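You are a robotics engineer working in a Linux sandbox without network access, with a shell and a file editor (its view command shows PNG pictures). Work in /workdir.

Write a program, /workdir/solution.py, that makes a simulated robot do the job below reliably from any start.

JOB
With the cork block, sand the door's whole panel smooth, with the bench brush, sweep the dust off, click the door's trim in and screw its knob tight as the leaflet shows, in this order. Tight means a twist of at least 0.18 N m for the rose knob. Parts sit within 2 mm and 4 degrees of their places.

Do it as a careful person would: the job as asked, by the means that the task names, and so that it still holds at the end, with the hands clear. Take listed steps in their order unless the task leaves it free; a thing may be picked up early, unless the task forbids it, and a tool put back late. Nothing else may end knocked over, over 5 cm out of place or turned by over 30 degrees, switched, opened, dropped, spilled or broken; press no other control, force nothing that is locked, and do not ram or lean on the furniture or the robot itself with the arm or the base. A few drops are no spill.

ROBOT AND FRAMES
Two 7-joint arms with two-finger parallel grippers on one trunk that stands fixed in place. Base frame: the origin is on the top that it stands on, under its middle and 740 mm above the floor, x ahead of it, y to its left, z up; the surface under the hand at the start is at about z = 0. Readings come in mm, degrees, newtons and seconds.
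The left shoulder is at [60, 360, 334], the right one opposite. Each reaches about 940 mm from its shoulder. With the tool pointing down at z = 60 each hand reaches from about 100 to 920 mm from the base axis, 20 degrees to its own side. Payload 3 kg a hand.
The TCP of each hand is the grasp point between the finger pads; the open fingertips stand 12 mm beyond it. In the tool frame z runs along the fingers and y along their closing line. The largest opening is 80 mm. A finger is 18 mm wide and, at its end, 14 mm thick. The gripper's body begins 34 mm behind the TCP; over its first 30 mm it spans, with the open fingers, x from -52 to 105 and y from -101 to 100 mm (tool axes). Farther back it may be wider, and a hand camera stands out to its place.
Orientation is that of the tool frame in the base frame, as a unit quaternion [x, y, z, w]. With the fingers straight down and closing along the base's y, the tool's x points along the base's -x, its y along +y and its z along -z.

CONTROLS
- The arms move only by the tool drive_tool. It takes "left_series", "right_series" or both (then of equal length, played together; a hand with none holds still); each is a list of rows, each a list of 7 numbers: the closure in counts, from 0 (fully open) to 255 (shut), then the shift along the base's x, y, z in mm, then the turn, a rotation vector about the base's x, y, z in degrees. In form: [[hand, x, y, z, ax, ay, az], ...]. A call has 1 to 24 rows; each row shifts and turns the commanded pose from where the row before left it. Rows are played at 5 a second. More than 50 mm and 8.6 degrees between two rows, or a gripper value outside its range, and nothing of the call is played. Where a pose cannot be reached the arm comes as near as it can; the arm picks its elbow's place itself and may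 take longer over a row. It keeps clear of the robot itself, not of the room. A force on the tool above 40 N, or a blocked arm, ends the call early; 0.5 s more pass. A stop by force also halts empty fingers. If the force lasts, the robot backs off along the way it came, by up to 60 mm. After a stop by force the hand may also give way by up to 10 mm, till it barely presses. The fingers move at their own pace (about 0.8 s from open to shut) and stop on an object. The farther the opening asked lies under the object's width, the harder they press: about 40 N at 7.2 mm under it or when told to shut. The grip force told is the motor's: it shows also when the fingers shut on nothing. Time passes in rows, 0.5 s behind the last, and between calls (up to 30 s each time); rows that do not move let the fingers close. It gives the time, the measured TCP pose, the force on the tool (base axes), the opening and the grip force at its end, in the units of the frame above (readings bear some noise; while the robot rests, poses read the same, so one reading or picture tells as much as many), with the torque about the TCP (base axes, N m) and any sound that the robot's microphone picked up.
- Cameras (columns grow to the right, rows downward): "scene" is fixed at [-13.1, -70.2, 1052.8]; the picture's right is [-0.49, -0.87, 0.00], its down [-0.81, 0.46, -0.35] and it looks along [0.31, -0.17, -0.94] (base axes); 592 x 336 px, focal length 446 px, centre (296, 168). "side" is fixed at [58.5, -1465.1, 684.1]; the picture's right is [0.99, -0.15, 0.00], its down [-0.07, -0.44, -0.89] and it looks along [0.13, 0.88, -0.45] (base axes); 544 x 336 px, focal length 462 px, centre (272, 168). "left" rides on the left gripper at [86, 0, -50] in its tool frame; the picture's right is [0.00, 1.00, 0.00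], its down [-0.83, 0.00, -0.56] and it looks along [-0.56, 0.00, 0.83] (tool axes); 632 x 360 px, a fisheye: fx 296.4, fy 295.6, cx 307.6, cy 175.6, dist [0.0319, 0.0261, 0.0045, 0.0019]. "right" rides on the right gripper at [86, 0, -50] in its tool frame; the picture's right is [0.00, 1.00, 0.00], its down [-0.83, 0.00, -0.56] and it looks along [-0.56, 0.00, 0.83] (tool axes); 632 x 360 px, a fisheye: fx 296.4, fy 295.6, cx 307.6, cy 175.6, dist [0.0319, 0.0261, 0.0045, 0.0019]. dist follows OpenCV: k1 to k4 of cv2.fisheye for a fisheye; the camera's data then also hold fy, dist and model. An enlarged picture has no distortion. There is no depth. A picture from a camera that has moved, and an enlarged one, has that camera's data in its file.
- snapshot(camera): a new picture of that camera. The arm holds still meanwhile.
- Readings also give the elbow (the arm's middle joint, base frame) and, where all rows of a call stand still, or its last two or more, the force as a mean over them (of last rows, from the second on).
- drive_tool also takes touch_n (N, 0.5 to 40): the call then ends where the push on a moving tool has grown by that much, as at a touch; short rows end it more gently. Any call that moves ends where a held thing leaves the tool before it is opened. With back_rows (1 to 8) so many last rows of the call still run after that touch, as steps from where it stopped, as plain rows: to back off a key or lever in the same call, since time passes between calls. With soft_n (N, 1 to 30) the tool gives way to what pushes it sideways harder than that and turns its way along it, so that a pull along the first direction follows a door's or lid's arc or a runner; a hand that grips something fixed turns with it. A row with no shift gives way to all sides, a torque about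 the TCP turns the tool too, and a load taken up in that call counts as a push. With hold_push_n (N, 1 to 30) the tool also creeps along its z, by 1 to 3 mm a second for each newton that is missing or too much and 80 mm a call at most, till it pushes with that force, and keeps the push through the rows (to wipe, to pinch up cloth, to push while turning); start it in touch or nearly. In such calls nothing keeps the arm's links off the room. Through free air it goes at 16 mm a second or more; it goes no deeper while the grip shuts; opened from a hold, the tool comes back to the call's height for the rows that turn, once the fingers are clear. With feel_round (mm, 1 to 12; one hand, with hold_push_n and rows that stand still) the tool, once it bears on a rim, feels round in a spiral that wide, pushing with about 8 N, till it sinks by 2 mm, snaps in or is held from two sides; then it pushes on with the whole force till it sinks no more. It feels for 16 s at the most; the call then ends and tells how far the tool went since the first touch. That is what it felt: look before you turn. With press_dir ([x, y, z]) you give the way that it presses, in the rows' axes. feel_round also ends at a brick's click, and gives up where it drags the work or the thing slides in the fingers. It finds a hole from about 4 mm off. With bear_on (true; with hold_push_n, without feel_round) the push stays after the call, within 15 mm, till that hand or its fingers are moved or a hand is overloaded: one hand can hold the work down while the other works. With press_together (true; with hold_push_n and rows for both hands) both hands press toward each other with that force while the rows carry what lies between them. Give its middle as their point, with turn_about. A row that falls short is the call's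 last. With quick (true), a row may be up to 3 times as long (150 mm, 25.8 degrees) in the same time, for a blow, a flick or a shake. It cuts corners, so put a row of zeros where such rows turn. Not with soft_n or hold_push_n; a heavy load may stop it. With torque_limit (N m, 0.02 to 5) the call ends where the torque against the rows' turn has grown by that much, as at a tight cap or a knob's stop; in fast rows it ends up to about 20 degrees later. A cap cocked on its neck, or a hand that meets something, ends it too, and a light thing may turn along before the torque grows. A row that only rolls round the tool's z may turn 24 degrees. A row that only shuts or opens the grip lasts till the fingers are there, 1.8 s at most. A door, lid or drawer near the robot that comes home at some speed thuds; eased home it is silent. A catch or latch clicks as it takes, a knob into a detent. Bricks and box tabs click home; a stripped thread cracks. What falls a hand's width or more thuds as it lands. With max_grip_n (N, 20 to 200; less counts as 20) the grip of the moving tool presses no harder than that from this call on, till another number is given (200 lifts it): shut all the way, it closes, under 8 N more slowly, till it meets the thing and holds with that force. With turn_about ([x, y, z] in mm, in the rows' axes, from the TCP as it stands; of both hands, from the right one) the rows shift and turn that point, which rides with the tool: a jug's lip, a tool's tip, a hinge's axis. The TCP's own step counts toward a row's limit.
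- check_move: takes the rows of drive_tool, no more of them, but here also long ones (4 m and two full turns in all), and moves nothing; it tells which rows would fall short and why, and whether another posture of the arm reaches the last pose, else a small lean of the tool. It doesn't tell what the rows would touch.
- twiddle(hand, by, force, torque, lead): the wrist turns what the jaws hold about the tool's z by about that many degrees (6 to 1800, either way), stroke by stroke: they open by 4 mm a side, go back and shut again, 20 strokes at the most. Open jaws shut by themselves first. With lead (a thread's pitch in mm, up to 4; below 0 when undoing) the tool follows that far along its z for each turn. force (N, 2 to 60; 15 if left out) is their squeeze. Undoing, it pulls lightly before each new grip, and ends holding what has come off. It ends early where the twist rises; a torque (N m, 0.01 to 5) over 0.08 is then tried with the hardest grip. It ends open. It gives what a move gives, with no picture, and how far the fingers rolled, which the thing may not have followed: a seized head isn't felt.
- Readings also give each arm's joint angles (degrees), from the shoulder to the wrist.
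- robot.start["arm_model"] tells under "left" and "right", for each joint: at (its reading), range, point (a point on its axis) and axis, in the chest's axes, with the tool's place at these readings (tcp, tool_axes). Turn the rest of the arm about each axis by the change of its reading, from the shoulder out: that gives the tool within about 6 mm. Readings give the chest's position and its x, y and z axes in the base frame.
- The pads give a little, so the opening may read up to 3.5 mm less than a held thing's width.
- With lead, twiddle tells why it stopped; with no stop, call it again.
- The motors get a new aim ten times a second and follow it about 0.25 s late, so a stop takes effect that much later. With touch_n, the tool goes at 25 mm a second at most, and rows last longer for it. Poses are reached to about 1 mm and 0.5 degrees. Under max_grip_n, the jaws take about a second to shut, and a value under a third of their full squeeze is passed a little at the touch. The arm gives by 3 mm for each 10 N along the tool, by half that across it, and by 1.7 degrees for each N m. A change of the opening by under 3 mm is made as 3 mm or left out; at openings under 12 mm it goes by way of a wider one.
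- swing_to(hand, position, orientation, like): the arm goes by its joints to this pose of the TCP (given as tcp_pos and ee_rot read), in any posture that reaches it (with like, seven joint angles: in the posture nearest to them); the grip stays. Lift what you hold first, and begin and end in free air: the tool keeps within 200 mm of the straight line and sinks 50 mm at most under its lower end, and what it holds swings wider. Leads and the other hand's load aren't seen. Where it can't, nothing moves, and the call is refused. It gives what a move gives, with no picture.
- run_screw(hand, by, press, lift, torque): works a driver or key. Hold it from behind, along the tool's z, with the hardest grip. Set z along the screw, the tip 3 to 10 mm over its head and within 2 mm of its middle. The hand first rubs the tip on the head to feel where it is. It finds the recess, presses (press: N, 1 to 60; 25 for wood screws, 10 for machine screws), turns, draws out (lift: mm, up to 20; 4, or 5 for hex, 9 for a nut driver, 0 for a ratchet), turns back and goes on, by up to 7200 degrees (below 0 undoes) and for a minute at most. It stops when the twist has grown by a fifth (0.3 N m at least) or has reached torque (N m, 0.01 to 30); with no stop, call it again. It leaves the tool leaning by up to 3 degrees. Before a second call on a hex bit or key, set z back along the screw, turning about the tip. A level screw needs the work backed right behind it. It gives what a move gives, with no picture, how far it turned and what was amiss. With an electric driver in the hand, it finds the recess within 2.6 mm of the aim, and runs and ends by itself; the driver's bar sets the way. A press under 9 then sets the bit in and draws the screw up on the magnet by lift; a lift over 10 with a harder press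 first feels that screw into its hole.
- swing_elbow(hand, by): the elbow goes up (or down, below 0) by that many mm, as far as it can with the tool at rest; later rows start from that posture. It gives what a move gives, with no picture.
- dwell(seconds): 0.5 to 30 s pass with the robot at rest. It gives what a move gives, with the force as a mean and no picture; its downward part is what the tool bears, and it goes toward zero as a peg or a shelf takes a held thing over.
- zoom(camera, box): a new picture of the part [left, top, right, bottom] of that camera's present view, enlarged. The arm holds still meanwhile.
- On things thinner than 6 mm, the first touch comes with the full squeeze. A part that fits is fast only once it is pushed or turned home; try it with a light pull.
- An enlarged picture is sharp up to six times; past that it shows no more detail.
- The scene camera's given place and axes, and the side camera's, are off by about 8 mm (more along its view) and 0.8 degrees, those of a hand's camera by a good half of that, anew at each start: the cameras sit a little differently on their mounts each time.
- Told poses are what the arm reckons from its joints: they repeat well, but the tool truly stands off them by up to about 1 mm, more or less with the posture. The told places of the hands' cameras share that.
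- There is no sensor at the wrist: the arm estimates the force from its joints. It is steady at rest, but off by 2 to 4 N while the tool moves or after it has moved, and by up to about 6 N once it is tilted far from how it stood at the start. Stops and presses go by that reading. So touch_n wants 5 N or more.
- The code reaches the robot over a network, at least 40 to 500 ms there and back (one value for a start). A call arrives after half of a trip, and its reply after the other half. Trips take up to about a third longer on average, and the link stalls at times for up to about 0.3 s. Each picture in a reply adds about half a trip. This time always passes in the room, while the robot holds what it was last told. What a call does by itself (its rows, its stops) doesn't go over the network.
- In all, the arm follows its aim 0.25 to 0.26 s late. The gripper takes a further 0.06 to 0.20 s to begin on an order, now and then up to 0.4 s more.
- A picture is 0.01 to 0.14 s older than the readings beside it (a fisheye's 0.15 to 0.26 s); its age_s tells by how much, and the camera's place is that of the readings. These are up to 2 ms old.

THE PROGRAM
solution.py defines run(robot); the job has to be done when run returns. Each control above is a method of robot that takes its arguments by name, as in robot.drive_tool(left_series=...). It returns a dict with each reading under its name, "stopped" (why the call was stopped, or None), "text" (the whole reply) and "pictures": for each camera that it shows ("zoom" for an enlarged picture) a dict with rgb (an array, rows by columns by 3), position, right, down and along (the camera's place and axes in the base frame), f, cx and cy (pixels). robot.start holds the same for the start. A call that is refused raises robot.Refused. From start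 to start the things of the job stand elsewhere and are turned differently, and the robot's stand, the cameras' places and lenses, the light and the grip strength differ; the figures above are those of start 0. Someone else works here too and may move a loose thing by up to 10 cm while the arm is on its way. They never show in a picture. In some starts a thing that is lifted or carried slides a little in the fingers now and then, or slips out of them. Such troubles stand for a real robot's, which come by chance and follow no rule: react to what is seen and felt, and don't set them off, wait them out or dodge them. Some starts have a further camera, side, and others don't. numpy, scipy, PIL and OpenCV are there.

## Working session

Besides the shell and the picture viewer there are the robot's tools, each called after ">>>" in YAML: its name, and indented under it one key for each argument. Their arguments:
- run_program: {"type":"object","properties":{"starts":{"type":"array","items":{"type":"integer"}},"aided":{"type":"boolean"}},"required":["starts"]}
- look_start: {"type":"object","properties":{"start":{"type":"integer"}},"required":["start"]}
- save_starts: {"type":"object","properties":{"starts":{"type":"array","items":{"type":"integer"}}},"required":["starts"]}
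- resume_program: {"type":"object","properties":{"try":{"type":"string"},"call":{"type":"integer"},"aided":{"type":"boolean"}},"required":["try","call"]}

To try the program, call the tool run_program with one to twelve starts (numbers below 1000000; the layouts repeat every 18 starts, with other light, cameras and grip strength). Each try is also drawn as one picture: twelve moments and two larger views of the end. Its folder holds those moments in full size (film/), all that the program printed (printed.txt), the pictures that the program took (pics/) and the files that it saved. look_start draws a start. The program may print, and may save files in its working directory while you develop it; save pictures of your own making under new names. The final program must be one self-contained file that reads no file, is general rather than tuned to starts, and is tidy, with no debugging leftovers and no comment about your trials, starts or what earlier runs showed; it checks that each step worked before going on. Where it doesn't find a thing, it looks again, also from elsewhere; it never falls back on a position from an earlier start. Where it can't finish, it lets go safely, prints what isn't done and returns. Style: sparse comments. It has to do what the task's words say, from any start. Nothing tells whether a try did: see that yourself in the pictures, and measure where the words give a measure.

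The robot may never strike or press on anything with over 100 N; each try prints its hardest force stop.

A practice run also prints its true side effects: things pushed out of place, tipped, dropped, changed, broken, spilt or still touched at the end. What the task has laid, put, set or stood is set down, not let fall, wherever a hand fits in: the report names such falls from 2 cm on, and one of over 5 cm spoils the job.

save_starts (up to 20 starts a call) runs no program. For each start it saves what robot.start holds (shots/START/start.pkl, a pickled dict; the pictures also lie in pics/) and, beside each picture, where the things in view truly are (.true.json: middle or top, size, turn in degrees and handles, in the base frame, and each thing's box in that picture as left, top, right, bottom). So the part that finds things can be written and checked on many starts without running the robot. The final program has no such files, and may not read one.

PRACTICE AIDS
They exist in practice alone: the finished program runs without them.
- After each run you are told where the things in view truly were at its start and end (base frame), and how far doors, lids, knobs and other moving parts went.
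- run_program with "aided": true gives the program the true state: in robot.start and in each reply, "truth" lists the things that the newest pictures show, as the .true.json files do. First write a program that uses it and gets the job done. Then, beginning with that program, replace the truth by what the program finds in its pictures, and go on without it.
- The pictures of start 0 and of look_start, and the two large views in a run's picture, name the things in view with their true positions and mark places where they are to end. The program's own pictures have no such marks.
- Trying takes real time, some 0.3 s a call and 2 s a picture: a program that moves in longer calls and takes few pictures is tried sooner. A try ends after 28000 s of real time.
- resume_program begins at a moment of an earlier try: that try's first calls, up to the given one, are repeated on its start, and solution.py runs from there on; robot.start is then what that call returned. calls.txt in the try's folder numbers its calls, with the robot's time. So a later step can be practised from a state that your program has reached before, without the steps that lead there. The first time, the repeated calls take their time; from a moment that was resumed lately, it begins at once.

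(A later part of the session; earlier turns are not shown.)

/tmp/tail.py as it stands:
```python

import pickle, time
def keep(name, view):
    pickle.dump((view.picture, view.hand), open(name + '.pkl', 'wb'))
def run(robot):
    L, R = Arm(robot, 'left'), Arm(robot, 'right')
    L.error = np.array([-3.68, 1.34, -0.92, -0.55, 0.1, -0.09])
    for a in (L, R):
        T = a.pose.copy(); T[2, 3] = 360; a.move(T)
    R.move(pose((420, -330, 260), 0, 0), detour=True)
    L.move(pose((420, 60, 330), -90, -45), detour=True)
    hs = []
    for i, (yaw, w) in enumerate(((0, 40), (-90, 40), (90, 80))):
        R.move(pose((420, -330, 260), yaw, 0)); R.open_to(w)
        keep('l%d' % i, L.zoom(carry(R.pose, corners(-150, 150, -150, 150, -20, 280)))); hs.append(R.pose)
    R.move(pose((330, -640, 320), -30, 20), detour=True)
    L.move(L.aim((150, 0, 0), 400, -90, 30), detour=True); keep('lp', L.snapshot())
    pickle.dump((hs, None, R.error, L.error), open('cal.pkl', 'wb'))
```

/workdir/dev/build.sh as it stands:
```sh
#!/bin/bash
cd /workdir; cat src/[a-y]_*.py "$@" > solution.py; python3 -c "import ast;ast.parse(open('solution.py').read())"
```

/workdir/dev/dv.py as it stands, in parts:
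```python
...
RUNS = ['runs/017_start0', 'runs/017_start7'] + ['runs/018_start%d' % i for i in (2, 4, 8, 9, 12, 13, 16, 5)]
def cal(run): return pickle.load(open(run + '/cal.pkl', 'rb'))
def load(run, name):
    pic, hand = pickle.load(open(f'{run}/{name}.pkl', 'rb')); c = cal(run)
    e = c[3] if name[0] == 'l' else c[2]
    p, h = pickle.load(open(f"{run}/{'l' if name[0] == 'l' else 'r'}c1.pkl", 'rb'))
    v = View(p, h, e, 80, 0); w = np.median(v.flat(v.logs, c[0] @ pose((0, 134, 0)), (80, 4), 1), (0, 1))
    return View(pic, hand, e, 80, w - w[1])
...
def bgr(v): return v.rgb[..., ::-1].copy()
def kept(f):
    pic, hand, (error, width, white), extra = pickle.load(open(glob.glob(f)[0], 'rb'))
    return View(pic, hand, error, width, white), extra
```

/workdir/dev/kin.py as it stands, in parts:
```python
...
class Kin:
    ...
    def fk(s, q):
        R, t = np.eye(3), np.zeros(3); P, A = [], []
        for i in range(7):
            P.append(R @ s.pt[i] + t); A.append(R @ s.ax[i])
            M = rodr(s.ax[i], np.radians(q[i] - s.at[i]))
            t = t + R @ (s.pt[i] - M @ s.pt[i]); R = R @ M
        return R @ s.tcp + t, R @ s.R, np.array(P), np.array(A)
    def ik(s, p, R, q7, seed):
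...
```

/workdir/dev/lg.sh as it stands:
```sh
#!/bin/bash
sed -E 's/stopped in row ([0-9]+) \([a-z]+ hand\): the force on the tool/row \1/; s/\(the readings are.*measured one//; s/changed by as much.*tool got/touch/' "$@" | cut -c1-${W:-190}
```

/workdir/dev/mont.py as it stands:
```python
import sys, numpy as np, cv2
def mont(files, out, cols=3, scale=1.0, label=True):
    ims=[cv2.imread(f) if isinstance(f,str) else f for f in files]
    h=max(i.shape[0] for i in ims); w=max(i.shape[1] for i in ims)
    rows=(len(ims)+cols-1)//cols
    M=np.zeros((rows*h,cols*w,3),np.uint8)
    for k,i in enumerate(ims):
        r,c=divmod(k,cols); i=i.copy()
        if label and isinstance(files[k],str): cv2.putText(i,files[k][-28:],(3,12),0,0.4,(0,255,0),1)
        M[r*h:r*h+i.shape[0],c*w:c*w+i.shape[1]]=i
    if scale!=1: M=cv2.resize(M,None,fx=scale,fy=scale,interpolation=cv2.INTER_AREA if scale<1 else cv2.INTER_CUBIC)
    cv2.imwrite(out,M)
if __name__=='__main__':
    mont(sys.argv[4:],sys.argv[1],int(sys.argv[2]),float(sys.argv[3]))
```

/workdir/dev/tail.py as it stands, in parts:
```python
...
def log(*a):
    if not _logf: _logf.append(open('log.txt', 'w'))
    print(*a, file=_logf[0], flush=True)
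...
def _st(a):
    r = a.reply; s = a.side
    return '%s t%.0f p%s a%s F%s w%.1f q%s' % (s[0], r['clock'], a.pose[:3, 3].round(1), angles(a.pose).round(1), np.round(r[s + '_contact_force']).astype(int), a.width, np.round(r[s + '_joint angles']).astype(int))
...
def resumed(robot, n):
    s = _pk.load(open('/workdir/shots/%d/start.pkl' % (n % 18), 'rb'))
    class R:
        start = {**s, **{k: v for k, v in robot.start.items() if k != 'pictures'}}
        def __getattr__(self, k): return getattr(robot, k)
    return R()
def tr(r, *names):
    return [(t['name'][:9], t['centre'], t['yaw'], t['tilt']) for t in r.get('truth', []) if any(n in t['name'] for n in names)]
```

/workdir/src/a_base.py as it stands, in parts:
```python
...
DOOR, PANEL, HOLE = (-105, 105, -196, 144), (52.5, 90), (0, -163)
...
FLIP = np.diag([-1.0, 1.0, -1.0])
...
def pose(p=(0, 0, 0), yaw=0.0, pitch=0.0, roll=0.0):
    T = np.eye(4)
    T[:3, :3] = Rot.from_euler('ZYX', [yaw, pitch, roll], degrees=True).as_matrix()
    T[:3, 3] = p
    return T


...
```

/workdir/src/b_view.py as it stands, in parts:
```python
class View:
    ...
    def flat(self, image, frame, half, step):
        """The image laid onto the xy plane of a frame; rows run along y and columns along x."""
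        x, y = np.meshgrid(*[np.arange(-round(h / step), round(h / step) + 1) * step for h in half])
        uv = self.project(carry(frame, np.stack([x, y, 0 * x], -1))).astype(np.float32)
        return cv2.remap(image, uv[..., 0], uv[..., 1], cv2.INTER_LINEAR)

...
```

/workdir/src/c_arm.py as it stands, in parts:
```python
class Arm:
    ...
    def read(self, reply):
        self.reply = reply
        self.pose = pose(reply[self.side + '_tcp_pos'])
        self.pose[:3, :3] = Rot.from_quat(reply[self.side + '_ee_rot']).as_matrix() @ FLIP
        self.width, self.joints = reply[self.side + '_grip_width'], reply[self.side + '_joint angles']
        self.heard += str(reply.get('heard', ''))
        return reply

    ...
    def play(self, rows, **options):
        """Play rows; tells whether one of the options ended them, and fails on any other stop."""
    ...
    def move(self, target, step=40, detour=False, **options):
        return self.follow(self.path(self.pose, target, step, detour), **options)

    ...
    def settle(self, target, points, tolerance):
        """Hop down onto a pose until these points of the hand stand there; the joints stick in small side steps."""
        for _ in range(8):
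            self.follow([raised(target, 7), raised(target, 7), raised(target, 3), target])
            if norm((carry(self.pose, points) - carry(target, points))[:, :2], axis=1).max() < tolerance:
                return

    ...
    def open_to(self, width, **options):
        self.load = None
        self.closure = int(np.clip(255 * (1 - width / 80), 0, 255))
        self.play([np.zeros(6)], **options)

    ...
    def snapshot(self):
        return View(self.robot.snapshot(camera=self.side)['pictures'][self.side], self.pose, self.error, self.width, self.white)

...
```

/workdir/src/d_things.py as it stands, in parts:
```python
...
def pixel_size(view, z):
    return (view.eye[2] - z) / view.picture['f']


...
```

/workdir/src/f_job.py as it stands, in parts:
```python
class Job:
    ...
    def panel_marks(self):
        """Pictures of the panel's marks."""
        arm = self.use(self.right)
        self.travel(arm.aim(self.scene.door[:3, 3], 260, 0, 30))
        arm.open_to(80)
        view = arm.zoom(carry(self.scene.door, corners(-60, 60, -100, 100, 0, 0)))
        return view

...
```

```bash
cd /workdir; dev/lg.sh $(ls -d runs/023*)/log.txt
```

```text
r t183 p[ 335.  -447.6  101. ] a[-0.2  0.   0. ] F[0 0 1] w49.6 q[ 28 -15 -59 173 -42  19  11]
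   note ['right hand out of reach, approached as far as the arm can: row 1']
r t184 p[ 334.8 -447.5  100.9] a[-0.2  0.1 -0. ] F[0 0 1] w49.6 q[ 34 -18 -68 172 -49  22  15]
   note ["right hand out of reach, approached as far as the arm can: row 1 (row 1: the arm would meet the robot's body; short by 4.0 mm and 0.0 degrees)"]
   SHORT [ 335. -447.   61.] [0. 0. 0.] r t185 p[ 334.9 -448.    72.1] a[-0.  -0.1  0.5] F[-1  1  0] w49.6 q[ 59  -4 -86 174 -28   8   1]
   note ["right hand out of reach, approached as far as the arm can: row 1 (row 1: the arm would meet the robot's body; short by 3.0 mm and 0.0 degrees)"]
   SHORT [ 335. -447.   61.] [0. 0. 0.] r t186 p[ 334.9 -447.8   71.9] a[-0.2 -0.2 -0.3] F[-1  1  0] w49.6 q[ 58  -3 -85 174 -29   7   2]
   note ["right hand out of reach, approached as far as the arm can: row 1 (row 1: the arm would meet the robot's body; short by 4.0 mm and 0.0 degrees)"]
   SHORT [ 335. -447.   61.] [0. 0. 0.] r t187 p[ 334.9 -447.7   71.9] a[-0.1 -0.2 -0.3] F[-1  1  0] w49.6 q[ 58  -3 -85 174 -29   7   2]
   note ["right hand out of reach, approached as far as the arm can: row 1 (row 1: the arm would meet the robot's body; short by 4.0 mm and 0.0 degrees)"]
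   SHORT [ 335. -447.   61.] [0. 0. 0.] r t188 p[ 334.9 -447.7   71.9] a[-0.1 -0.2 -0.3] F[-1  1  0] w49.6 q[ 58  -3 -85 174 -29   7   2]
   note ["right hand out of reach, approached as far as the arm can: row 1 (row 1: the arm would meet the robot's body; short by 4.0 mm and 0.0 degrees)"]
   SHORT [ 335. -447.   61.] [0. 0. 0.] r t188 p[ 334.9 -447.7   71.9] a[-0.1 -0.2 -0.3] F[-1  1  0] w49.6 q[ 58  -3 -85 174 -29   7   2]
   note ["right hand out of reach, approached as far as the arm can: row 1 (row 1: the arm would meet the robot's body; short by 4.0 mm and 0.0 degrees)"]
   SHORT [ 335. -447.   61.] [0. 0. 0.] r t189 p[ 334.9 -447.7   71.9] a[-0.1 -0.2 -0.3] F[-1  1  0] w49.6 q[ 58  -3 -85 174 -29   7   2]
   note ["right hand out of reach, approached as far as the arm can: row 1 (row 1: the arm would meet the robot's body; short by 4.0 mm and 0.0 degrees)"]
   SHORT [ 335. -447.   61.] [0. 0. 0.] r t190 p[ 334.9 -447.7   71.9] a[-0.1 -0.2 -0.3] F[-1  1  0] w49.6 q[ 58  -3 -85 174 -29   7   2]
   note ["right hand out of reach, approached as far as the arm can: row 1 (row 1: the arm would meet the robot's body; short by 4.0 mm and 0.0 degrees)"]
   SHORT [ 335. -447.   61.] [0. 0. 0.] r t191 p[ 334.9 -447.7   71.9] a[-0.1 -0.2 -0.3] F[-1  1  0] w49.6 q[ 58  -3 -85 174 -29   7   2]
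    settle miss [-0.2 -0.4 10.9] [-0.11 -0.23 -0.34] z 61.0
r t191 p[ 334.9 -447.7   71.9] a[-0.1 -0.2 -0.3] F[-1  1  0] w49.6 q[ 58  -3 -85 174 -29   7   2]
r t193 p[ 335.2 -447.4   71.4] a[173.2  -0.4  -0.2] F[ 0 -1  0] w49.6 q[  60   -4  -86  174  -27    8 -173]
turn r t198 p[ 335.3 -447.    71.1] a[-67.7  -0.3   0. ] F[ 1  0 -3] w29.8 q[ 59  -3 -85 174 -26   7  68] [0.0, -0.17, 0.13]
   STOP stopped in row 10 (right hand): the arm was blocked (arm near the robot's body); the commanded pose is now the measured one r t202 p[ 335.2 -447.3   71.5] a[152.8  -0.1  -0.1] F[0 1 
```

```bash
cd /workdir; cat dev/kin.py | head -50
```

```text
import numpy as np, pickle
from scipy.spatial.transform import Rotation as Rot
def rodr(a, t):
    K = np.array([[0, -a[2], a[1]], [a[2], 0, -a[0]], [-a[1], a[0], 0]])
    return np.eye(3) + np.sin(t) * K + (1 - np.cos(t)) * K @ K
class Kin:
    def __init__(s, start, side):
        m = start['arm_model'][side]; c = np.array(start['chest position'])
        s.at = np.array(m['at']); s.range = np.array(m['range'])
        s.pt = np.array(m['point']) + c; s.ax = np.array(m['axis']); s.ax /= np.linalg.norm(s.ax, axis=1)[:, None]
        s.tcp = np.array(m['tcp']) + c; s.R = Rot.from_matrix(np.array(m['tool_axes']).T).as_matrix()
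    def fk(s, q):
        R, t = np.eye(3), np.zeros(3); P, A = [], []
        for i in range(7):
            P.append(R @ s.pt[i] + t); A.append(R @ s.ax[i])
            M = rodr(s.ax[i], np.radians(q[i] - s.at[i]))
            t = t + R @ (s.pt[i] - M @ s.pt[i]); R = R @ M
        return R @ s.tcp + t, R @ s.R, np.array(P), np.array(A)
    def ik(s, p, R, q7, seed):
        q = np.array(seed, float); q[6] = q7
        for _ in range(60):
            x, M, P, A = s.fk(q)
            e = np.r_[(p - x) / 300, Rot.from_matrix(R @ M.T).as_rotvec()]
            if np.abs(e).max() < 1e-4: return q
            J = np.r_[np.cross(A, x - P).T / 300, A.T][:, :6]
            d = np.linalg.solve(J.T @ J + 1e-4 * np.eye(6), J.T @ e)
            q[:6] += np.degrees(d * min(1, 0.3 / np.abs(d).max()))
        return None

def unit(v): return v / np.linalg.norm(v, axis=-1, keepdims=True)
def allik(k, p, R, q7):
    """analytic, nominal Franka"""
    S = k.pt[0]
    z = R[:, 2]
    t = np.radians(q7)
    u = -np.cos(t) * R[:, 0] + np.sin(t) * R[:, 1]
    W = p - 207.3 * z - 88 * u
    d = np.linalg.norm(W - S); a, b = np.hypot(316, 82.5), np.hypot(384, 82.5)
    c = (a * a + b * b - d * d) / (2 * a * b)
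    if abs(c) > 1: return []
    q4 = np.pi - np.arccos(c) + np.arctan2(82.5, 316) + np.arctan2(82.5, 384)
    L = 384 + 316 * np.cos(q4) + 82.5 * np.sin(q4)
    v = W - S; A, B = v @ u, v @ z; h = np.hypot(A, B)
    if abs(L) > h: return []
    out = []
    for sg in (1, -1):
        th = np.arctan2(B, A) + sg * np.arccos(L / h)
        a5 = np.cos(th) * u + np.sin(th) * z
        n = unit(v - L * a5)
        E = W - 384 * a5 - 82.5 * n
```

```bash
cd /workdir; cat > /tmp/k.py <<'E'
exec(open('/workdir/dev/dv.py').read())
from kin import Kin
k=Kin(pickle.load(open('shots/1/start.pkl','rb')),'right')
for z in (60,110):
    T=pose((335,-447,z)); R=T[:3,:3]@FLIP
    for seed,rng in (([91,59,-78,166,94,57,-73],range(-90,-20,5)),([-120,59,78,166,-94,57,40],range(55,-10,-5))):
        q=seed
        for q7 in rng:
            r=k.ik(T[:3,3],R,q7,seed)
            if r is not None: print(z,r.round(),k.fk(r)[2][3].round())
E
python3 /tmp/k.py; for i in 0 1 5 9; do python3 -c "
import pickle,numpy as np
s=pickle.load(open('shots/$i/start.pkl','rb')); print(s['chest position'], s['arm_model']['right']['point'][1])"; done
```

```text
60 [ 97.  86. -75. 167. 104.  83. -70.] [100. -36. 333.]
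60 [103. 105. -71. 168. 112. 101. -65.] [ 67. -53. 224.]
60 [109. 118. -65. 169. 119. 113. -60.] [ 44. -86. 156.]
60 [115. 126. -59. 170. 126. 121. -55.] [  27. -122.  113.]
60 [121. 133. -52. 171. 133. 127. -50.] [  13. -156.   83.]
60 [127. 137. -45. 172. 140. 131. -45.] [   1. -188.   63.]
60 [134. 140. -37. 173. 147. 134. -40.] [  -9. -217.   49.]
60 [140. 143. -29. 173. 155. 137. -35.] [ -18. -243.   39.]
60 [147. 144. -21. 174. 162. 138. -30.] [ -26. -268.   33.]
60 [153. 145. -12. 174. 169. 139. -25.] [ -34. -292.   29.]
60 [-132.   86.   75.  167. -103.   82.   35.] [ -93. -649.  337.]
60 [-138.  105.   71.  168. -112.  101.   30.] [-111. -616.  226.]
60 [-144.  117.   65.  169. -119.  112.   25.] [-111. -575.  158.]
60 [-150.  126.   59.  170. -126.  121.   20.] [-104. -536.  113.]
60 [-156.  132.   52.  171. -133.  127.   15.] [ -96. -500.   84.]
60 [-162.  137.   45.  172. -140.  131.   10.] [ -87. -468.   63.]
60 [-169.  140.   37.  173. -147.  134.    5.] [ -79. -439.   49.]
60 [-175.  143.   29.  173. -154.  137.    0.] [ -71. -411.   39.]
60 [-182.  144.   21.  174. -162.  138.   -5.] [ -63. -386.   33.]
110 [103. 119. -79. 169. 106. 116. -65.] [ 76. -80. 168.]
110 [108. 133. -72. 171. 115. 129. -60.] [  67. -132.  100.]
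110 [114. 141. -65. 172. 123. 137. -55.] [  60. -174.   66.]
110 [120. 147. -57. 173. 131. 143. -50.] [  53. -208.   45.]
110 [126. 151. -49. 174. 138. 146. -45.] [  47. -237.   32.]
110 [133. 153. -40. 174. 146. 149. -40.] [  41. -261.   23.]
110 [140. 155. -32. 175. 153. 151. -35.] [  36. -283.   18.]
110 [146. 156. -22. 175. 161. 152. -30.] [  30. -302.   14.]
110 [153. 157. -13. 176. 169. 153. -25.] [  25. -321.   12.]
110 [-138.  118.   79.  169. -106.  116.   30.] [ -89. -600.  170.]
110 [-143.  133.   72.  171. -115.  129.   25.] [ -66. -552.  102.]
110 [-149.  141.   65.  172. -123.  137.   20.] [ -48. -513.   66.]
110 [-155.  147.   58.  173. -131.  142.   15.] [ -33. -481.   45.]
110 [-161.  151.   49.  174. -138.  146.   10.] [ -22. -454.   32.]
110 [-168.  153.   41.  174. -146.  149.    5.] [ -12. -431.   23.]
110 [-175.  155.   32.  175. -153.  151.    0.] [  -4. -410.   18.]
110 [-181.  156.   23.  175. -161.  152.   -5.] [   2. -391.   14.]
[-0.0, 0.1, 333.9] [60.0, -360.0, 0.0]
[-0.0, -0.0, 334.0] [60.0, -360.0, 0.0]
[-0.1, 0.2, 334.0] [60.0, -360.0, 0.0]
[-0.1, -0.0, 334.1] [60.0, -360.0, 0.0]
```

```bash
cd /workdir; cat > dev/exp3.py <<'E'

def run(robot):
    robot = resumed(robot, 1)
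    arm = Arm(robot, 'right')
    arm.open_to(50)
    arm.move(pose((345, -447.3, 280), 0, 10)); log(_st(arm))
    T = pose((335.1, -447.3, 280), 0)
    arm.read(robot.swing_to(hand='right', position=T[:3, 3].tolist(), like=[91, 70, -85, 160, 90, 65, -73], orientation=Rot.from_matrix(T[:3, :3] @ FLIP).as_quat().tolist())); log(_st(arm), arm.reply['right_elbow'])
    arm.move(pose((335.1, -447.3, 80), 0), 25); log(_st(arm), arm.reply['right_elbow'])
    arm.settle(pose((335.1, -447.3, 61), 0), np.zeros((1, 3)), 0.3); log(_st(arm))
    def roll(by, **o):
        n = int(abs(by) // 24) + 1
        return arm.play([(0, 0, 0, 0, 0, by / n)] * n, **o)
    roll(arm.joints[6] + 150); log(_st(arm))
    for i in range(13):
        arm.open_to(0, max_grip_n=20)
        s = roll(-239, torque_limit=0.3); log('turn', _st(arm), arm.reply['right_torque'])
        arm.open_to(44)
        roll(arm.joints[6] + 150); log('back', _st(arm), tr(robot.snapshot(camera='right'), 'rose knob'))
        if s and i > 8: break
E
dev/build.sh dev/tail.py dev/exp3.py
```

```text
(no output)
```

>>> resume_program:
  try: "022_start1"
  call: 106
  aided: true

```text
start 1: the program ran to its end; ended at 280 s after 57 calls; force stops 0; side effects: none; picture: runs/024_start1/film.png
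truly, at the start (base frame, mm): cork block middle [337.0, -560.0, 20.0], turned 4.0 degrees; rough door paint middle [335.0, -284.0, 31.0], turned -90.0 degrees; bench brush middle [310.0, -656.0, 25.0], turned -3.0 degrees; door dust middle [335.0, -284.0, 31.0], turned -90.0 degrees; leaf backplate middle [487.0, -629.0, 6.0], turned -90.0 degrees; corner rose middle [293.0, 111.0, 10.0], turned -114.0 degrees; corner rose middle [346.0, 38.0, 10.0], turned -109.0 degrees; corner rose middle [523.0, 116.0, 10.0], turned -129.0 degrees; corner rose middle [409.0, 86.0, 10.0], turned -64.0 degrees; long beading strip middle [352.0, -74.0, 8.0], turned -5.0 degrees; long beading strip middle [414.0, -20.0, 8.0], turned -2.0 degrees; short beading strip middle [209.0, 19.0, 8.0], turned -81.0 degrees; short beading strip middle [175.0, 81.0, 8.0], turned -63.0 degrees; rose knob middle [464.0, -559.0, 33.0], turned -66.0 degrees; door leaflet middle [581.0, -269.0, 133.0], turned -90.0 degrees; knob holder middle [464.0, -559.0, 13.0], turned -66.0 degrees
truly, at the end (base frame, mm): cork block middle [337.0, -560.0, 20.0], turned 4.0 degrees; rough door paint middle [335.0, -284.0, 31.0], turned -90.0 degrees; bench brush middle [310.0, -656.0, 25.0], turned -3.0 degrees; door dust middle [335.0, -284.0, 31.0], turned -90.0 degrees; leaf backplate middle [335.0, -447.0, 31.0], turned -90.0 degrees; corner rose middle [293.0, 111.0, 10.0], turned -114.0 degrees; corner rose middle [346.0, 38.0, 10.0], turned -109.0 degrees; corner rose middle [523.0, 116.0, 10.0], turned -129.0 degrees; corner rose middle [409.0, 86.0, 10.0], turned -64.0 degrees; long beading strip middle [352.0, -74.0, 8.0], turned -5.0 degrees; long beading strip middle [414.0, -20.0, 8.0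], turned -2.0 degrees; short beading strip middle [209.0, 19.0, 8.0], turned -81.0 degrees; short beading strip middle [175.0, 81.0, 8.0], turned -63.0 degrees; rose knob middle [335.0, -447.0, 43.0], turned -72.0 degrees; knob holder middle [464.0, -559.0, 13.0], turned -66.0 degrees; door leaflet middle [581.0, -269.0, 133.0], turned -90.0 degrees
```

```bash
cd /workdir; dev/lg.sh $(ls -d runs/024*)/log.txt
```

```text
r t183 p[ 344.4 -448.1  279.8] a[-0.2  9.9  0.2] F[0 1 0] w49.6 q[-10 -37  -6 159  -6  67 -11]
r t188 p[ 335.  -446.8  280. ] a[-0.  -0.1  0.1] F[ 0  1 -1] w49.6 q[ 106   73 -128  163   50   84  -60] [43.0, -65.9, 476.2]
r t191 p[ 334.7 -448.    79.9] a[0.  0.  0.1] F[0 0 1] w49.6 q[ 93  55 -83 167  88  55 -72] [130.0, -92.1, 507.1]
    settle miss [0.1 0.1 0. ] [0. 0. 0.] z 61.0
r t194 p[ 335.2 -447.2   61. ] a[0. 0. 0.] F[0 0 0] w49.6 q[ 89  56 -78 166  92  54 -74]
r t196 p[ 334.7 -447.3   60.8] a[76.6  0.1 -0.3] F[-1 -1 -1] w49.6 q[  90   58  -77  166   94   55 -150]
turn r t200 p[ 335.4 -446.9   59.9] a[-163.     0.1   -0.3] F[1 1 1] w29.8 q[ 88  53 -77 166  92  52  89] [0.02, -0.21, 0.0]
back r t204 p[ 335.1 -447.3   60.9] a[76.5  0.2 -0. ] F[-1  0  1] w43.8 q[  90   57  -78  166   93   55 -150] [('rose knob', [335.0, -447.0, 48.0], 55.0, 0)]
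turn r t210 p[ 335.2 -446.9   60.2] a[-163.3    0.    -0.2] F[2 0 1] w30.0 q[ 88  53 -77 166  92  51  89] [0.1, -0.26, 0.01]
back r t214 p[ 335.1 -447.5   61.1] a[76.7  0.2 -0.1] F[1 0 0] w44.0 q[  90   57  -77  166   93   55 -150] [('rose knob', [335.0, -447.0, 48.0], 176.0, 0)]
turn r t219 p[ 335.5 -446.6   60.1] a[-163.2    0.1   -0.3] F[2 1 2] w30.0 q[ 88  53 -77 166  92  52  89] [-0.03, -0.27, 0.12]
back r t222 p[ 334.7 -447.6   60.9] a[76.6  0.1 -0.1] F[ 1 -1  0] w44.0 q[  90   57  -78  166   93   55 -150] [('rose knob', [335.0, -447.0, 47.0], -63.0, 0)]
turn r t227 p[ 335.3 -446.9   60.4] a[-163.3    0.3   -0.2] F[2 2 2] w30.2 q[ 88  53 -77 166  92  52  89] [-0.03, -0.15, 0.09]
back r t231 p[ 335.1 -447.1   60.7] a[76.4  0.2 -0.1] F[-1  0  0] w44.2 q[  90   57  -77  166   93   55 -150] [('rose knob', [335.0, -447.0, 46.0], 57.0, 0)]
turn r t236 p[ 335.7 -446.6   59.9] a[-163.3    0.1   -0.2] F[3 2 2] w30.0 q[ 88  53 -77 166  92  51  89] [-0.04, -0.05, -0.02]
back r t239 p[ 335.  -447.    60.5] a[76.5  0.   0. ] F[-1  0  1] w44.0 q[  89   57  -78  166   93   55 -150] [('rose knob', [335.0, -447.0, 46.0], 178.0, 0)]
turn r t244 p[ 335.4 -446.6   59.9] a[-163.2    0.3   -0.2] F[2 2 0] w30.2 q[ 88  53 -77 166  92  51  89] [-0.16, -0.21, 0.13]
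back r t248 p[ 334.8 -447.5   60.9] a[76.2  0.2 -0. ] F[0 0 0] w44.2 q[  90   57  -77  166   93   55 -150] [('rose knob', [335.0, -447.0, 45.0], -62.0, 0)]
turn r t252 p[ 335.8 -446.5   60.2] a[-163.4    0.1   -0.2] F[2 1 1] w30.2 q[ 88  53 -77 166  92  51  89] [-0.03, -0.13, 0.18]
back r t256 p[ 335.2 -447.1   60.9] a[76.4  0.1  0.1] F[-2  0  0] w44.2 q[  90   57  -78  166   93   55 -150] [('rose knob', [335.0, -447.0, 44.0], 59.0, 0)]
turn r t261 p[ 335.2 -446.5   60.1] a[-163.6    0.    -0.2] F[ 2  0 -1] w30.0 q[ 88  53 -77 166  92  51  89] [0.19, -0.16, 0.1]
back r t265 p[ 335.  -447.    60.9] a[76.   0.1 -0.2] F[-1  0  1] w44.0 q[  90   57  -78  166   93   55 -150] [('rose knob', [335.0, -447.0, 44.0], -180.0, 0)]
turn r t271 p[ 335.4 -446.8   60.2] a[-163.6    0.3   -0.2] F[1 2 0] w29.8 q[ 88  52 -77 166  92  51  89] [0.04, -0.17, 0.04]
back r t275 p[ 334.8 -447.4   60.9] a[75.9  0.2  0.1] F[-1 -2 -1] w43.8 q[  90   57  -78  166   93   55 -149] [('rose knob', [335.0, -447.0, 43.0], -59.0, 0)]
   STOP stopped in row 3 (right hand): the torque grew by the amount asked; the commanded pose is now the measured one r t278 p[ 334.9 -447.3   60.7] a[47.2  0.2 -0.3] F[0 2 2] w30.0 q[  89 
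turn r t278 p[ 334.9 -447.3   60.7] a[47.2  0.2 -0.3] F[0 2 2] w30.0 q[  89   56  -77  166   93   54 -121] [-0.07, -0.13, 0.23]
back r t280 p[ 334.7 -447.3   60.4] a[76.6  0.2 -0.3] F[-1 -1 -1] w44.0 q[  90   57  -77  166   93   55 -150] [('rose knob', [335.0, -447.0, 43.0], -72.0, 0)]
```

```bash
cd /workdir; tail -3 runs/024_start1/calls.txt; head -3 runs/024_start1/calls.txt; cat > dev/exp3.py <<'E'

def run(robot):
    robot = resumed(robot, 1)
    arm = Arm(robot, 'right'); arm.closure = 114
    def roll(by, step=24, **o):
        n = int(abs(by) // step) + 1
        return arm.play([(0, 0, 0, 0, 0, by / n)] * n, **o)
    def show(tag): log(tag, _st(arm), arm.reply['right_torque'], tr(robot.snapshot(camera='right'), 'rose knob'))
    for tq in (0.2, 0.3):
        r = arm.read(robot.twiddle(hand='right', by=60, force=15, torque=tq, lead=1)); log(r['text'].split('\n')[0][:100], r['stopped']); show('twiddle %.2f' % tq)
    arm.open_to(0, max_grip_n=200); show('grip')
    for i in range(24):
        roll(-2, 5, torque_limit=5); show('step')
        if 'crack' in arm.heard: break
E
dev/build.sh dev/tail.py dev/exp3.py
```

```text
161 279.1 s drive_tool
162 280.2 s drive_tool
163 280.3 s snapshot
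1 1.4 s drive_tool
2 2.7 s drive_tool
3 7.3 s drive_tool
```

>>> resume_program:
  try: "024_start1"
  call: 162
  aided: true

```text
start 1: the program ran to its end; ended at 333 s after 54 calls; force stops 0; side effects: door knob is still touched; picture: runs/025_start1/film.png
truly, at the start (base frame, mm): cork block middle [337.0, -560.0, 20.0], turned 4.0 degrees; rough door paint middle [335.0, -284.0, 31.0], turned -90.0 degrees; bench brush middle [310.0, -656.0, 25.0], turned -3.0 degrees; door dust middle [335.0, -284.0, 31.0], turned -90.0 degrees; leaf backplate middle [487.0, -629.0, 6.0], turned -90.0 degrees; corner rose middle [293.0, 111.0, 10.0], turned -114.0 degrees; corner rose middle [346.0, 38.0, 10.0], turned -109.0 degrees; corner rose middle [523.0, 116.0, 10.0], turned -129.0 degrees; corner rose middle [409.0, 86.0, 10.0], turned -64.0 degrees; long beading strip middle [352.0, -74.0, 8.0], turned -5.0 degrees; long beading strip middle [414.0, -20.0, 8.0], turned -2.0 degrees; short beading strip middle [209.0, 19.0, 8.0], turned -81.0 degrees; short beading strip middle [175.0, 81.0, 8.0], turned -63.0 degrees; rose knob middle [464.0, -559.0, 33.0], turned -66.0 degrees; door leaflet middle [581.0, -269.0, 133.0], turned -90.0 degrees; knob holder middle [464.0, -559.0, 13.0], turned -66.0 degrees
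truly, at the end (base frame, mm): cork block middle [337.0, -560.0, 20.0], turned 4.0 degrees; rough door paint middle [335.0, -284.0, 31.0], turned -90.0 degrees; bench brush middle [310.0, -656.0, 25.0], turned -3.0 degrees; door dust middle [335.0, -284.0, 31.0], turned -90.0 degrees; leaf backplate middle [335.0, -447.0, 30.0], turned -90.0 degrees; corner rose middle [293.0, 111.0, 10.0], turned -114.0 degrees; corner rose middle [346.0, 38.0, 10.0], turned -109.0 degrees; corner rose middle [523.0, 116.0, 10.0], turned -129.0 degrees; corner rose middle [409.0, 86.0, 10.0], turned -64.0 degrees; long beading strip middle [352.0, -74.0, 8.0], turned -5.0 degrees; long beading strip middle [414.0, -20.0, 8.0], turned -2.0 degrees; short beading strip middle [209.0, 19.0, 8.0], turned -81.0 degrees; short beading strip middle [175.0, 81.0, 8.0], turned -63.0 degrees; rose knob middle [335.0, -447.0, 43.0], turned -100.0 degrees; knob holder middle [464.0, -559.0, 13.0], turned -66.0 degrees; door leaflet middle [581.0, -269.0, 133.0], turned -90.0 degrees
```

```bash
cd /workdir; W=230 dev/lg.sh $(ls -d runs/025*)/log.txt | sed -E 's/ q\[[^]]*\]//'
```

```text
   STOP the twist at the wrist rose to the torque asked for r t292 p[ 335.  -447.1   60.5] a[68.8  0.1 -0.2] F[-1 -1 -1] w47.0
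   note ['fingers rolled: 2.0', 'strokes: 2']
clock: 292.5 the twist at the wrist rose to the torque asked for
twiddle 0.20 r t292 p[ 335.  -447.1   60.5] a[68.8  0.1 -0.2] F[-1 -1 -1] w47.0 [0.2, -0.08, 0.17] [('rose knob', [335.0, -447.0, 43.0], -83.0, 0)]
   STOP the twist at the wrist rose to the torque asked for r t305 p[ 335.  -447.    60.3] a[62.5  0.2 -0.1] F[ 0 -1 -1] w46.0
   note ['fingers rolled: 1.0', 'strokes: 2']
clock: 305.3 the twist at the wrist rose to the torque asked for
twiddle 0.30 r t305 p[ 335.  -447.    60.3] a[62.5  0.2 -0.1] F[ 0 -1 -1] w46.0 [0.2, -0.03, 0.04] [('rose knob', [335.0, -447.0, 43.0], -86.0, 0)]
grip r t307 p[ 335.  -447.    60.3] a[62.4  0.2 -0.1] F[ 2 -4 -1] w29.6 [0.32, 0.1, -0.16] [('rose knob', [335.0, -447.0, 43.0], -86.0, 0)]
step r t308 p[ 335.  -447.    60.3] a[61.   0.2 -0. ] F[ 0 -1 -1] w29.6 [0.25, 0.16, 0.31] [('rose knob', [335.0, -447.0, 43.0], -87.0, 0)]
step r t309 p[ 335.  -447.    60.2] a[59.2  0.3  0. ] F[-3  2  4] w29.6 [-0.09, -0.17, 0.51] [('rose knob', [335.0, -447.0, 43.0], -89.0, 0)]
step r t310 p[ 334.9 -447.    60.2] a[57.2  0.3  0. ] F[ 0 -1  0] w29.6 [0.23, 0.19, 0.44] [('rose knob', [335.0, -447.0, 43.0], -91.0, 0)]
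step r t311 p[ 334.9 -447.    60.2] a[55.3  0.4  0.1] F[-1 -1  0] w29.6 [-0.06, -0.38, 0.32] [('rose knob', [335.0, -447.0, 43.0], -92.0, 0)]
step r t312 p[ 334.9 -447.    60.3] a[53.4  0.2 -0.1] F[-3  1  1] w29.6 [0.12, -0.09, 0.62] [('rose knob', [335.0, -447.0, 43.0], -92.0, 0)]
step r t314 p[ 334.8 -447.    60.3] a[51.3  0.3 -0. ] F[-1  0  0] w29.6 [-0.21, -0.31, 0.42] [('rose knob', [335.0, -447.0, 43.0], -93.0, 0)]
step r t315 p[ 334.8 -447.1   60.4] a[49.2  0.1  0. ] F[-2  1  1] w29.6 [-0.03, -0.02, 0.48] [('rose knob', [335.0, -447.0, 43.0], -93.0, 0)]
step r t316 p[ 334.7 -447.1   60.4] a[47.   0.1  0. ] F[ 2 -2  0] w29.6 [0.04, -0.18, 0.27] [('rose knob', [335.0, -447.0, 43.0], -93.0, 0)]
step r t317 p[ 334.8 -447.    60.5] a[45.3  0.   0. ] F[ 1 -1 -1] w29.6 [0.09, -0.3, 0.22] [('rose knob', [335.0, -447.0, 43.0], -93.0, 0)]
step r t318 p[ 334.8 -446.9   60.4] a[43.1 -0.   0.1] F[1 0 0] w29.6 [0.06, 0.11, 0.53] [('rose knob', [335.0, -447.0, 43.0], -94.0, 0)]
step r t319 p[ 334.8 -446.9   60.4] a[41.3  0.4  0.2] F[0 0 0] w29.6 [0.25, 0.07, 0.49] [('rose knob', [335.0, -447.0, 43.0], -94.0, 0)]
step r t320 p[ 334.9 -446.8   60.4] a[39.4  0.4  0. ] F[0 0 0] w29.6 [-0.09, -0.08, 0.61] [('rose knob', [335.0, -447.0, 43.0], -94.0, 0)]
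step r t321 p[ 334.9 -446.8   60.4] a[37.6  0.4  0. ] F[0 0 1] w29.6 [-0.27, -0.29, 0.51] [('rose knob', [335.0, -447.0, 43.0], -95.0, 0)]
step r t322 p[ 334.9 -446.8   60.3] a[35.4  0.2  0.1] F[ 0 -1  0] w29.6 [0.23, 0.01, 0.68] [('rose knob', [335.0, -447.0, 43.0], -96.0, 0)]
step r t323 p[ 334.9 -446.8   60.3] a[33.4  0.1  0. ] F[-1  1  3] w29.6 [-0.15, -0.1, 0.55] [('rose knob', [335.0, -447.0, 43.0], -97.0, 0)]
step r t324 p[ 334.9 -446.8   60.2] a[31.7 -0.   0.1] F[ 0 -1  1] w29.6 [0.22, 0.04, 0.45] [('rose knob', [335.0, -447.0, 43.0], -98.0, 0)]
step r t326 p[ 334.8 -446.8   60.3] a[29.1  0.4  0.1] F[-1  0  3] w29.6 [0.13, 0.03, 0.54] [('rose knob', [335.0, -447.0, 43.0], -98.0, 0)]
step r t327 p[ 334.6 -446.9   60.3] a[27.3  0.2 -0.1] F[ 1 -3  1] w29.6 [0.14, -0.12, 0.2] [('rose knob', [335.0, -447.0, 43.0], -99.0, 0)]
step r t328 p[ 334.4 -447.    60.3] a[25.2  0.3  0.1] F[-1  0  2] w29.6 [-0.23, -0.23, 0.41] [('rose knob', [335.0, -447.0, 43.0], -99.0, 0)]
step r t329 p[ 334.3 -447.    60.4] a[23.   0.2  0. ] F[ 0 -3  1] w29.8 [0.37, 0.18, 0.35] [('rose knob', [335.0, -447.0, 43.0], -99.0, 0)]
step r t330 p[ 334.5 -446.9   60.3] a[21.  0.  0.] F[ 0 -2  0] w29.6 [0.28, 0.06, 0.44] [('rose knob', [335.0, -447.0, 43.0], -99.0, 0)]
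step r t331 p[ 334.5 -446.8   60.3] a[19.1  0.4 -0.2] F[ 1 -4  0] w29.6 [0.2, -0.32, 0.18] [('rose knob', [335.0, -447.0, 43.0], -99.0, 0)]
step r t332 p[ 334.6 -446.8   60.2] a[17.4  0.4 -0.1] F[ 0 -2  0] w29.6 [0.47, -0.08, 0.46] [('rose knob', [335.0, -447.0, 43.0], -99.0, 0)]
step r t333 p[ 334.6 -446.8   60.2] a[15.5  0.3  0. ] F[-1  0  1] w29.6 [-0.02, -0.21, 0.59] [('rose knob', [335.0, -447.0, 43.0], -100.0, 0)]
```

```bash
cd /workdir; cat > /tmp/p.py <<'E'
exec(open('/workdir/dev/dv.py').read())
def maps(v,door):
    logs=v.flat(v.logs,door,(56,93),1); logs=cv2.GaussianBlur(logs,(0,0),0.8)
    k=cv2.getStructuringElement(cv2.MORPH_ELLIPSE,(25,25))
    dark=cv2.morphologyEx(logs,cv2.MORPH_BLACKHAT,k)
    brown=dark[...,1]-dark[...,0]
    y=cv2.GaussianBlur(v.flat(v.yellow,door,(56,93),1),(0,0),1.5)
    haze=cv2.morphologyEx(y,cv2.MORPH_OPEN,k)
    ref=np.median(v.flat(v.yellow,door@pose((0,99,0)),(50,3),1)),np.median(v.flat(v.yellow,door@pose((0,-99,0)),(50,3),1))
    haze=haze-np.mean(ref)
    print('brown>.02 %4d >.03 %4d  haze mean %.3f p95 %.3f max %.3f'%(((brown>0.02)&(dark[...,1]>0.05)).sum(),((brown>0.03)&(dark[...,1]>0.05)).sum(),haze.mean(),np.percentile(haze,95),haze.max()),np.round(ref,3))
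    g=lambda a:cv2.cvtColor(np.clip(a,0,255).astype(np.uint8),cv2.COLOR_GRAY2BGR)
    return np.vstack([v.flat(bgr(v),door,(56,93),1),g(128+brown*2000),g(60+haze*2000)])
ims=[]
for f in sorted(glob.glob('runs/021_start0/*panel_marks.pkl'))[:5]+sorted(glob.glob('runs/020_start0/*panel_marks.pkl')):
    v,e=kept(f); ims.append(maps(v,e[2]))
for r in RUNS[1:7]:
    ims.append(maps(load(r,'rc1'),cal(r)[0]))
cv2.imwrite('dev/m1.png',np.hstack(ims))
E
python3 /tmp/p.py
```

```text
brown>.02    0 >.03    0  haze mean -0.004 p95 0.008 max 0.014 [0.   0.02]
brown>.02    0 >.03    0  haze mean 0.020 p95 0.053 max 0.055 [0.   0.03]
brown>.02    0 >.03    0  haze mean 0.004 p95 0.026 max 0.054 [0.   0.02]
brown>.02    0 >.03    0  haze mean 0.006 p95 0.028 max 0.060 [0.   0.03]
brown>.02    0 >.03    0  haze mean 0.004 p95 0.026 max 0.060 [0.   0.02]
brown>.02    0 >.03    0  haze mean 0.020 p95 0.048 max 0.054 [0.   0.03]
brown>.02    0 >.03    0  haze mean 0.004 p95 0.028 max 0.057 [0.   0.03]
brown>.02    3 >.03    0  haze mean 0.001 p95 0.006 max 0.012 [0.   0.02]
brown>.02    0 >.03    0  haze mean -0.001 p95 0.008 max 0.008 [0.01 0.02]
brown>.02    0 >.03    0  haze mean -0.003 p95 0.008 max 0.012 [0.   0.03]
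brown>.02    0 >.03    0  haze mean 0.001 p95 0.010 max 0.010 [0.   0.01]
brown>.02    0 >.03    0  haze mean 0.000 p95 0.010 max 0.011 [0.01 0.02]
brown>.02    0 >.03    0  haze mean -0.001 p95 0.013 max 0.014 [0. 0.]
```

View /workdir/dev/m1.png

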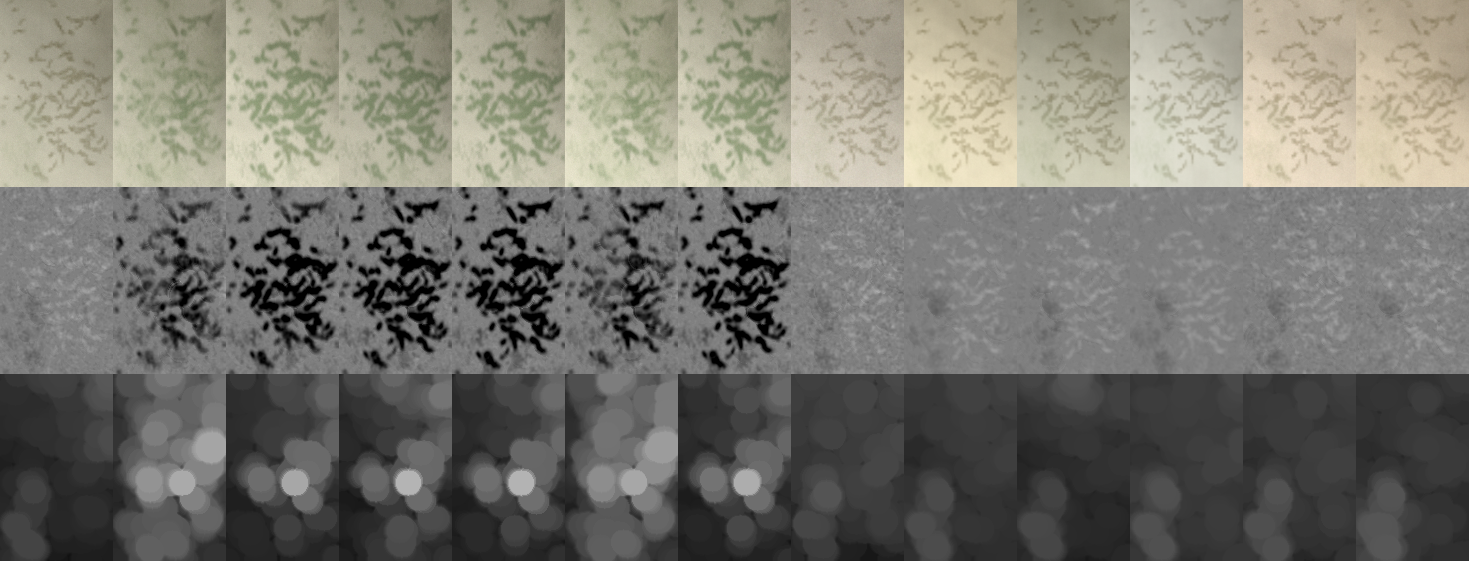

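```bash
cd /workdir; cat >> src/d_things.py <<'E'


def judge_panel(view, door):
    """The share of the panel's marks that are still brown ridges, and the green haze of dust between them."""
    logs = view.flat(cv2.GaussianBlur(view.logs, (0, 0), 1 / pixel_size(view, door[2, 3])), door, PANEL, 1)
    disc = cv2.getStructuringElement(cv2.MORPH_ELLIPSE, (25, 25))
    red, green, _ = np.moveaxis(cv2.morphologyEx(logs, cv2.MORPH_BLACKHAT, disc), -1, 0)
    ridges = np.mean((red < 1.1 * green)[green > 0.08])
    yellow = cv2.GaussianBlur(view.flat(view.yellow, door, (PANEL[0], 101), 1), (0, 0), 1.5)
    floor = np.median(cv2.erode(yellow, disc), axis=1)
    clean = np.mean([np.percentile(rows, 10) for rows in (yellow[:5], yellow[-5:])])
    return ridges, np.median(floor[20:-20]) - clean
E
cat > /tmp/p.py <<'E'
exec(open('/workdir/dev/dv.py').read())
for f in sorted(glob.glob('runs/021_start0/*panel_marks.pkl'))+sorted(glob.glob('runs/020_start0/*panel_marks.pkl')):
    v,e=kept(f); print(f[5:22],np.round(judge_panel(v,e[2]),3)*100)
for r in RUNS:
    print(r[5:], *[np.round(judge_panel(load(r,n),cal(r)[0]),3)*100 for n in ('rc0','rc1','rc2','rc3')])
E
python3 /tmp/p.py
```

```text
021_start0/011_pa [98.4 -0.5]
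021_start0/014_pa [0.  1.7]
021_start0/017_pa [ 0.  -0.1]
021_start0/020_pa [ 0.  -0.2]
021_start0/023_pa [ 0.1 -0. ]
021_start0/026_pa [ 0.1 -0.1]
021_start0/029_pa [ 0.2 -0.2]
021_start0/032_pa [0. 0.]
021_start0/037_pa [ 1.2 -0.1]
021_start0/044_pa [ 1.3 -0. ]
020_start0/015_pa [0.  1.8]
020_start0/018_pa [ 0.1 -0.1]Traceback (most recent call last):
  File "/tmp/p.py", line 5, in <module>
    print(r[5:], *[np.round(judge_panel(load(r,n),cal(r)[0]),3)*100 for n in ('rc0','rc1','rc2','rc3')])
                                        ~~~~^^^^^
  File "<string>", line 10, in load
FileNotFoundError: [Errno 2] No such file or directory: 'runs/017_start0/rc0.pkl'
```

```bash
cd /workdir; sed -i "s/('rc0','rc1','rc2','rc3')/('rc1','rc2','rc3','rc4')/" /tmp/p.py; python3 /tmp/p.py | tail -10
```

```text
017_start0 [99.3 -0.1] [98.7  0.2] [98.4 -1.1] [98.  -0.2]
017_start7 [97.9  0.1] [97.8  0.1] [99.4 -0.6] [98.4 -0.2]
018_start2 [99.  -0.3] [99.7  1. ] [98.1 -0.8] [98.5 -0.2]
018_start4 [99.2 -0.3] [98.9  1.2] [98.9 -0.8] [98.1 -0.1]
018_start8 [99.1  0.1] [99.3  0.1] [98.4 -0.5] [99.2  0. ]
018_start9 [99.   0.1] [99.6  0.5] [98.2 -0.8] [99.6 -0.2]
018_start12 [99.5 -0.3] [99.9  0.7] [99.4 -1. ] [97.8  0.1]
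018_start13 [99.1 -0.2] [98.6  0.9] [99.7 -0.7] [96.7 -0.3]
018_start16 [98.7  0. ] [99.3  1.1] [98.3 -0.4] [98.6 -0.1]
018_start5 [99.1 -0. ] [99.3  0.8] [99.4 -0.6] [97.7  0. ]
```

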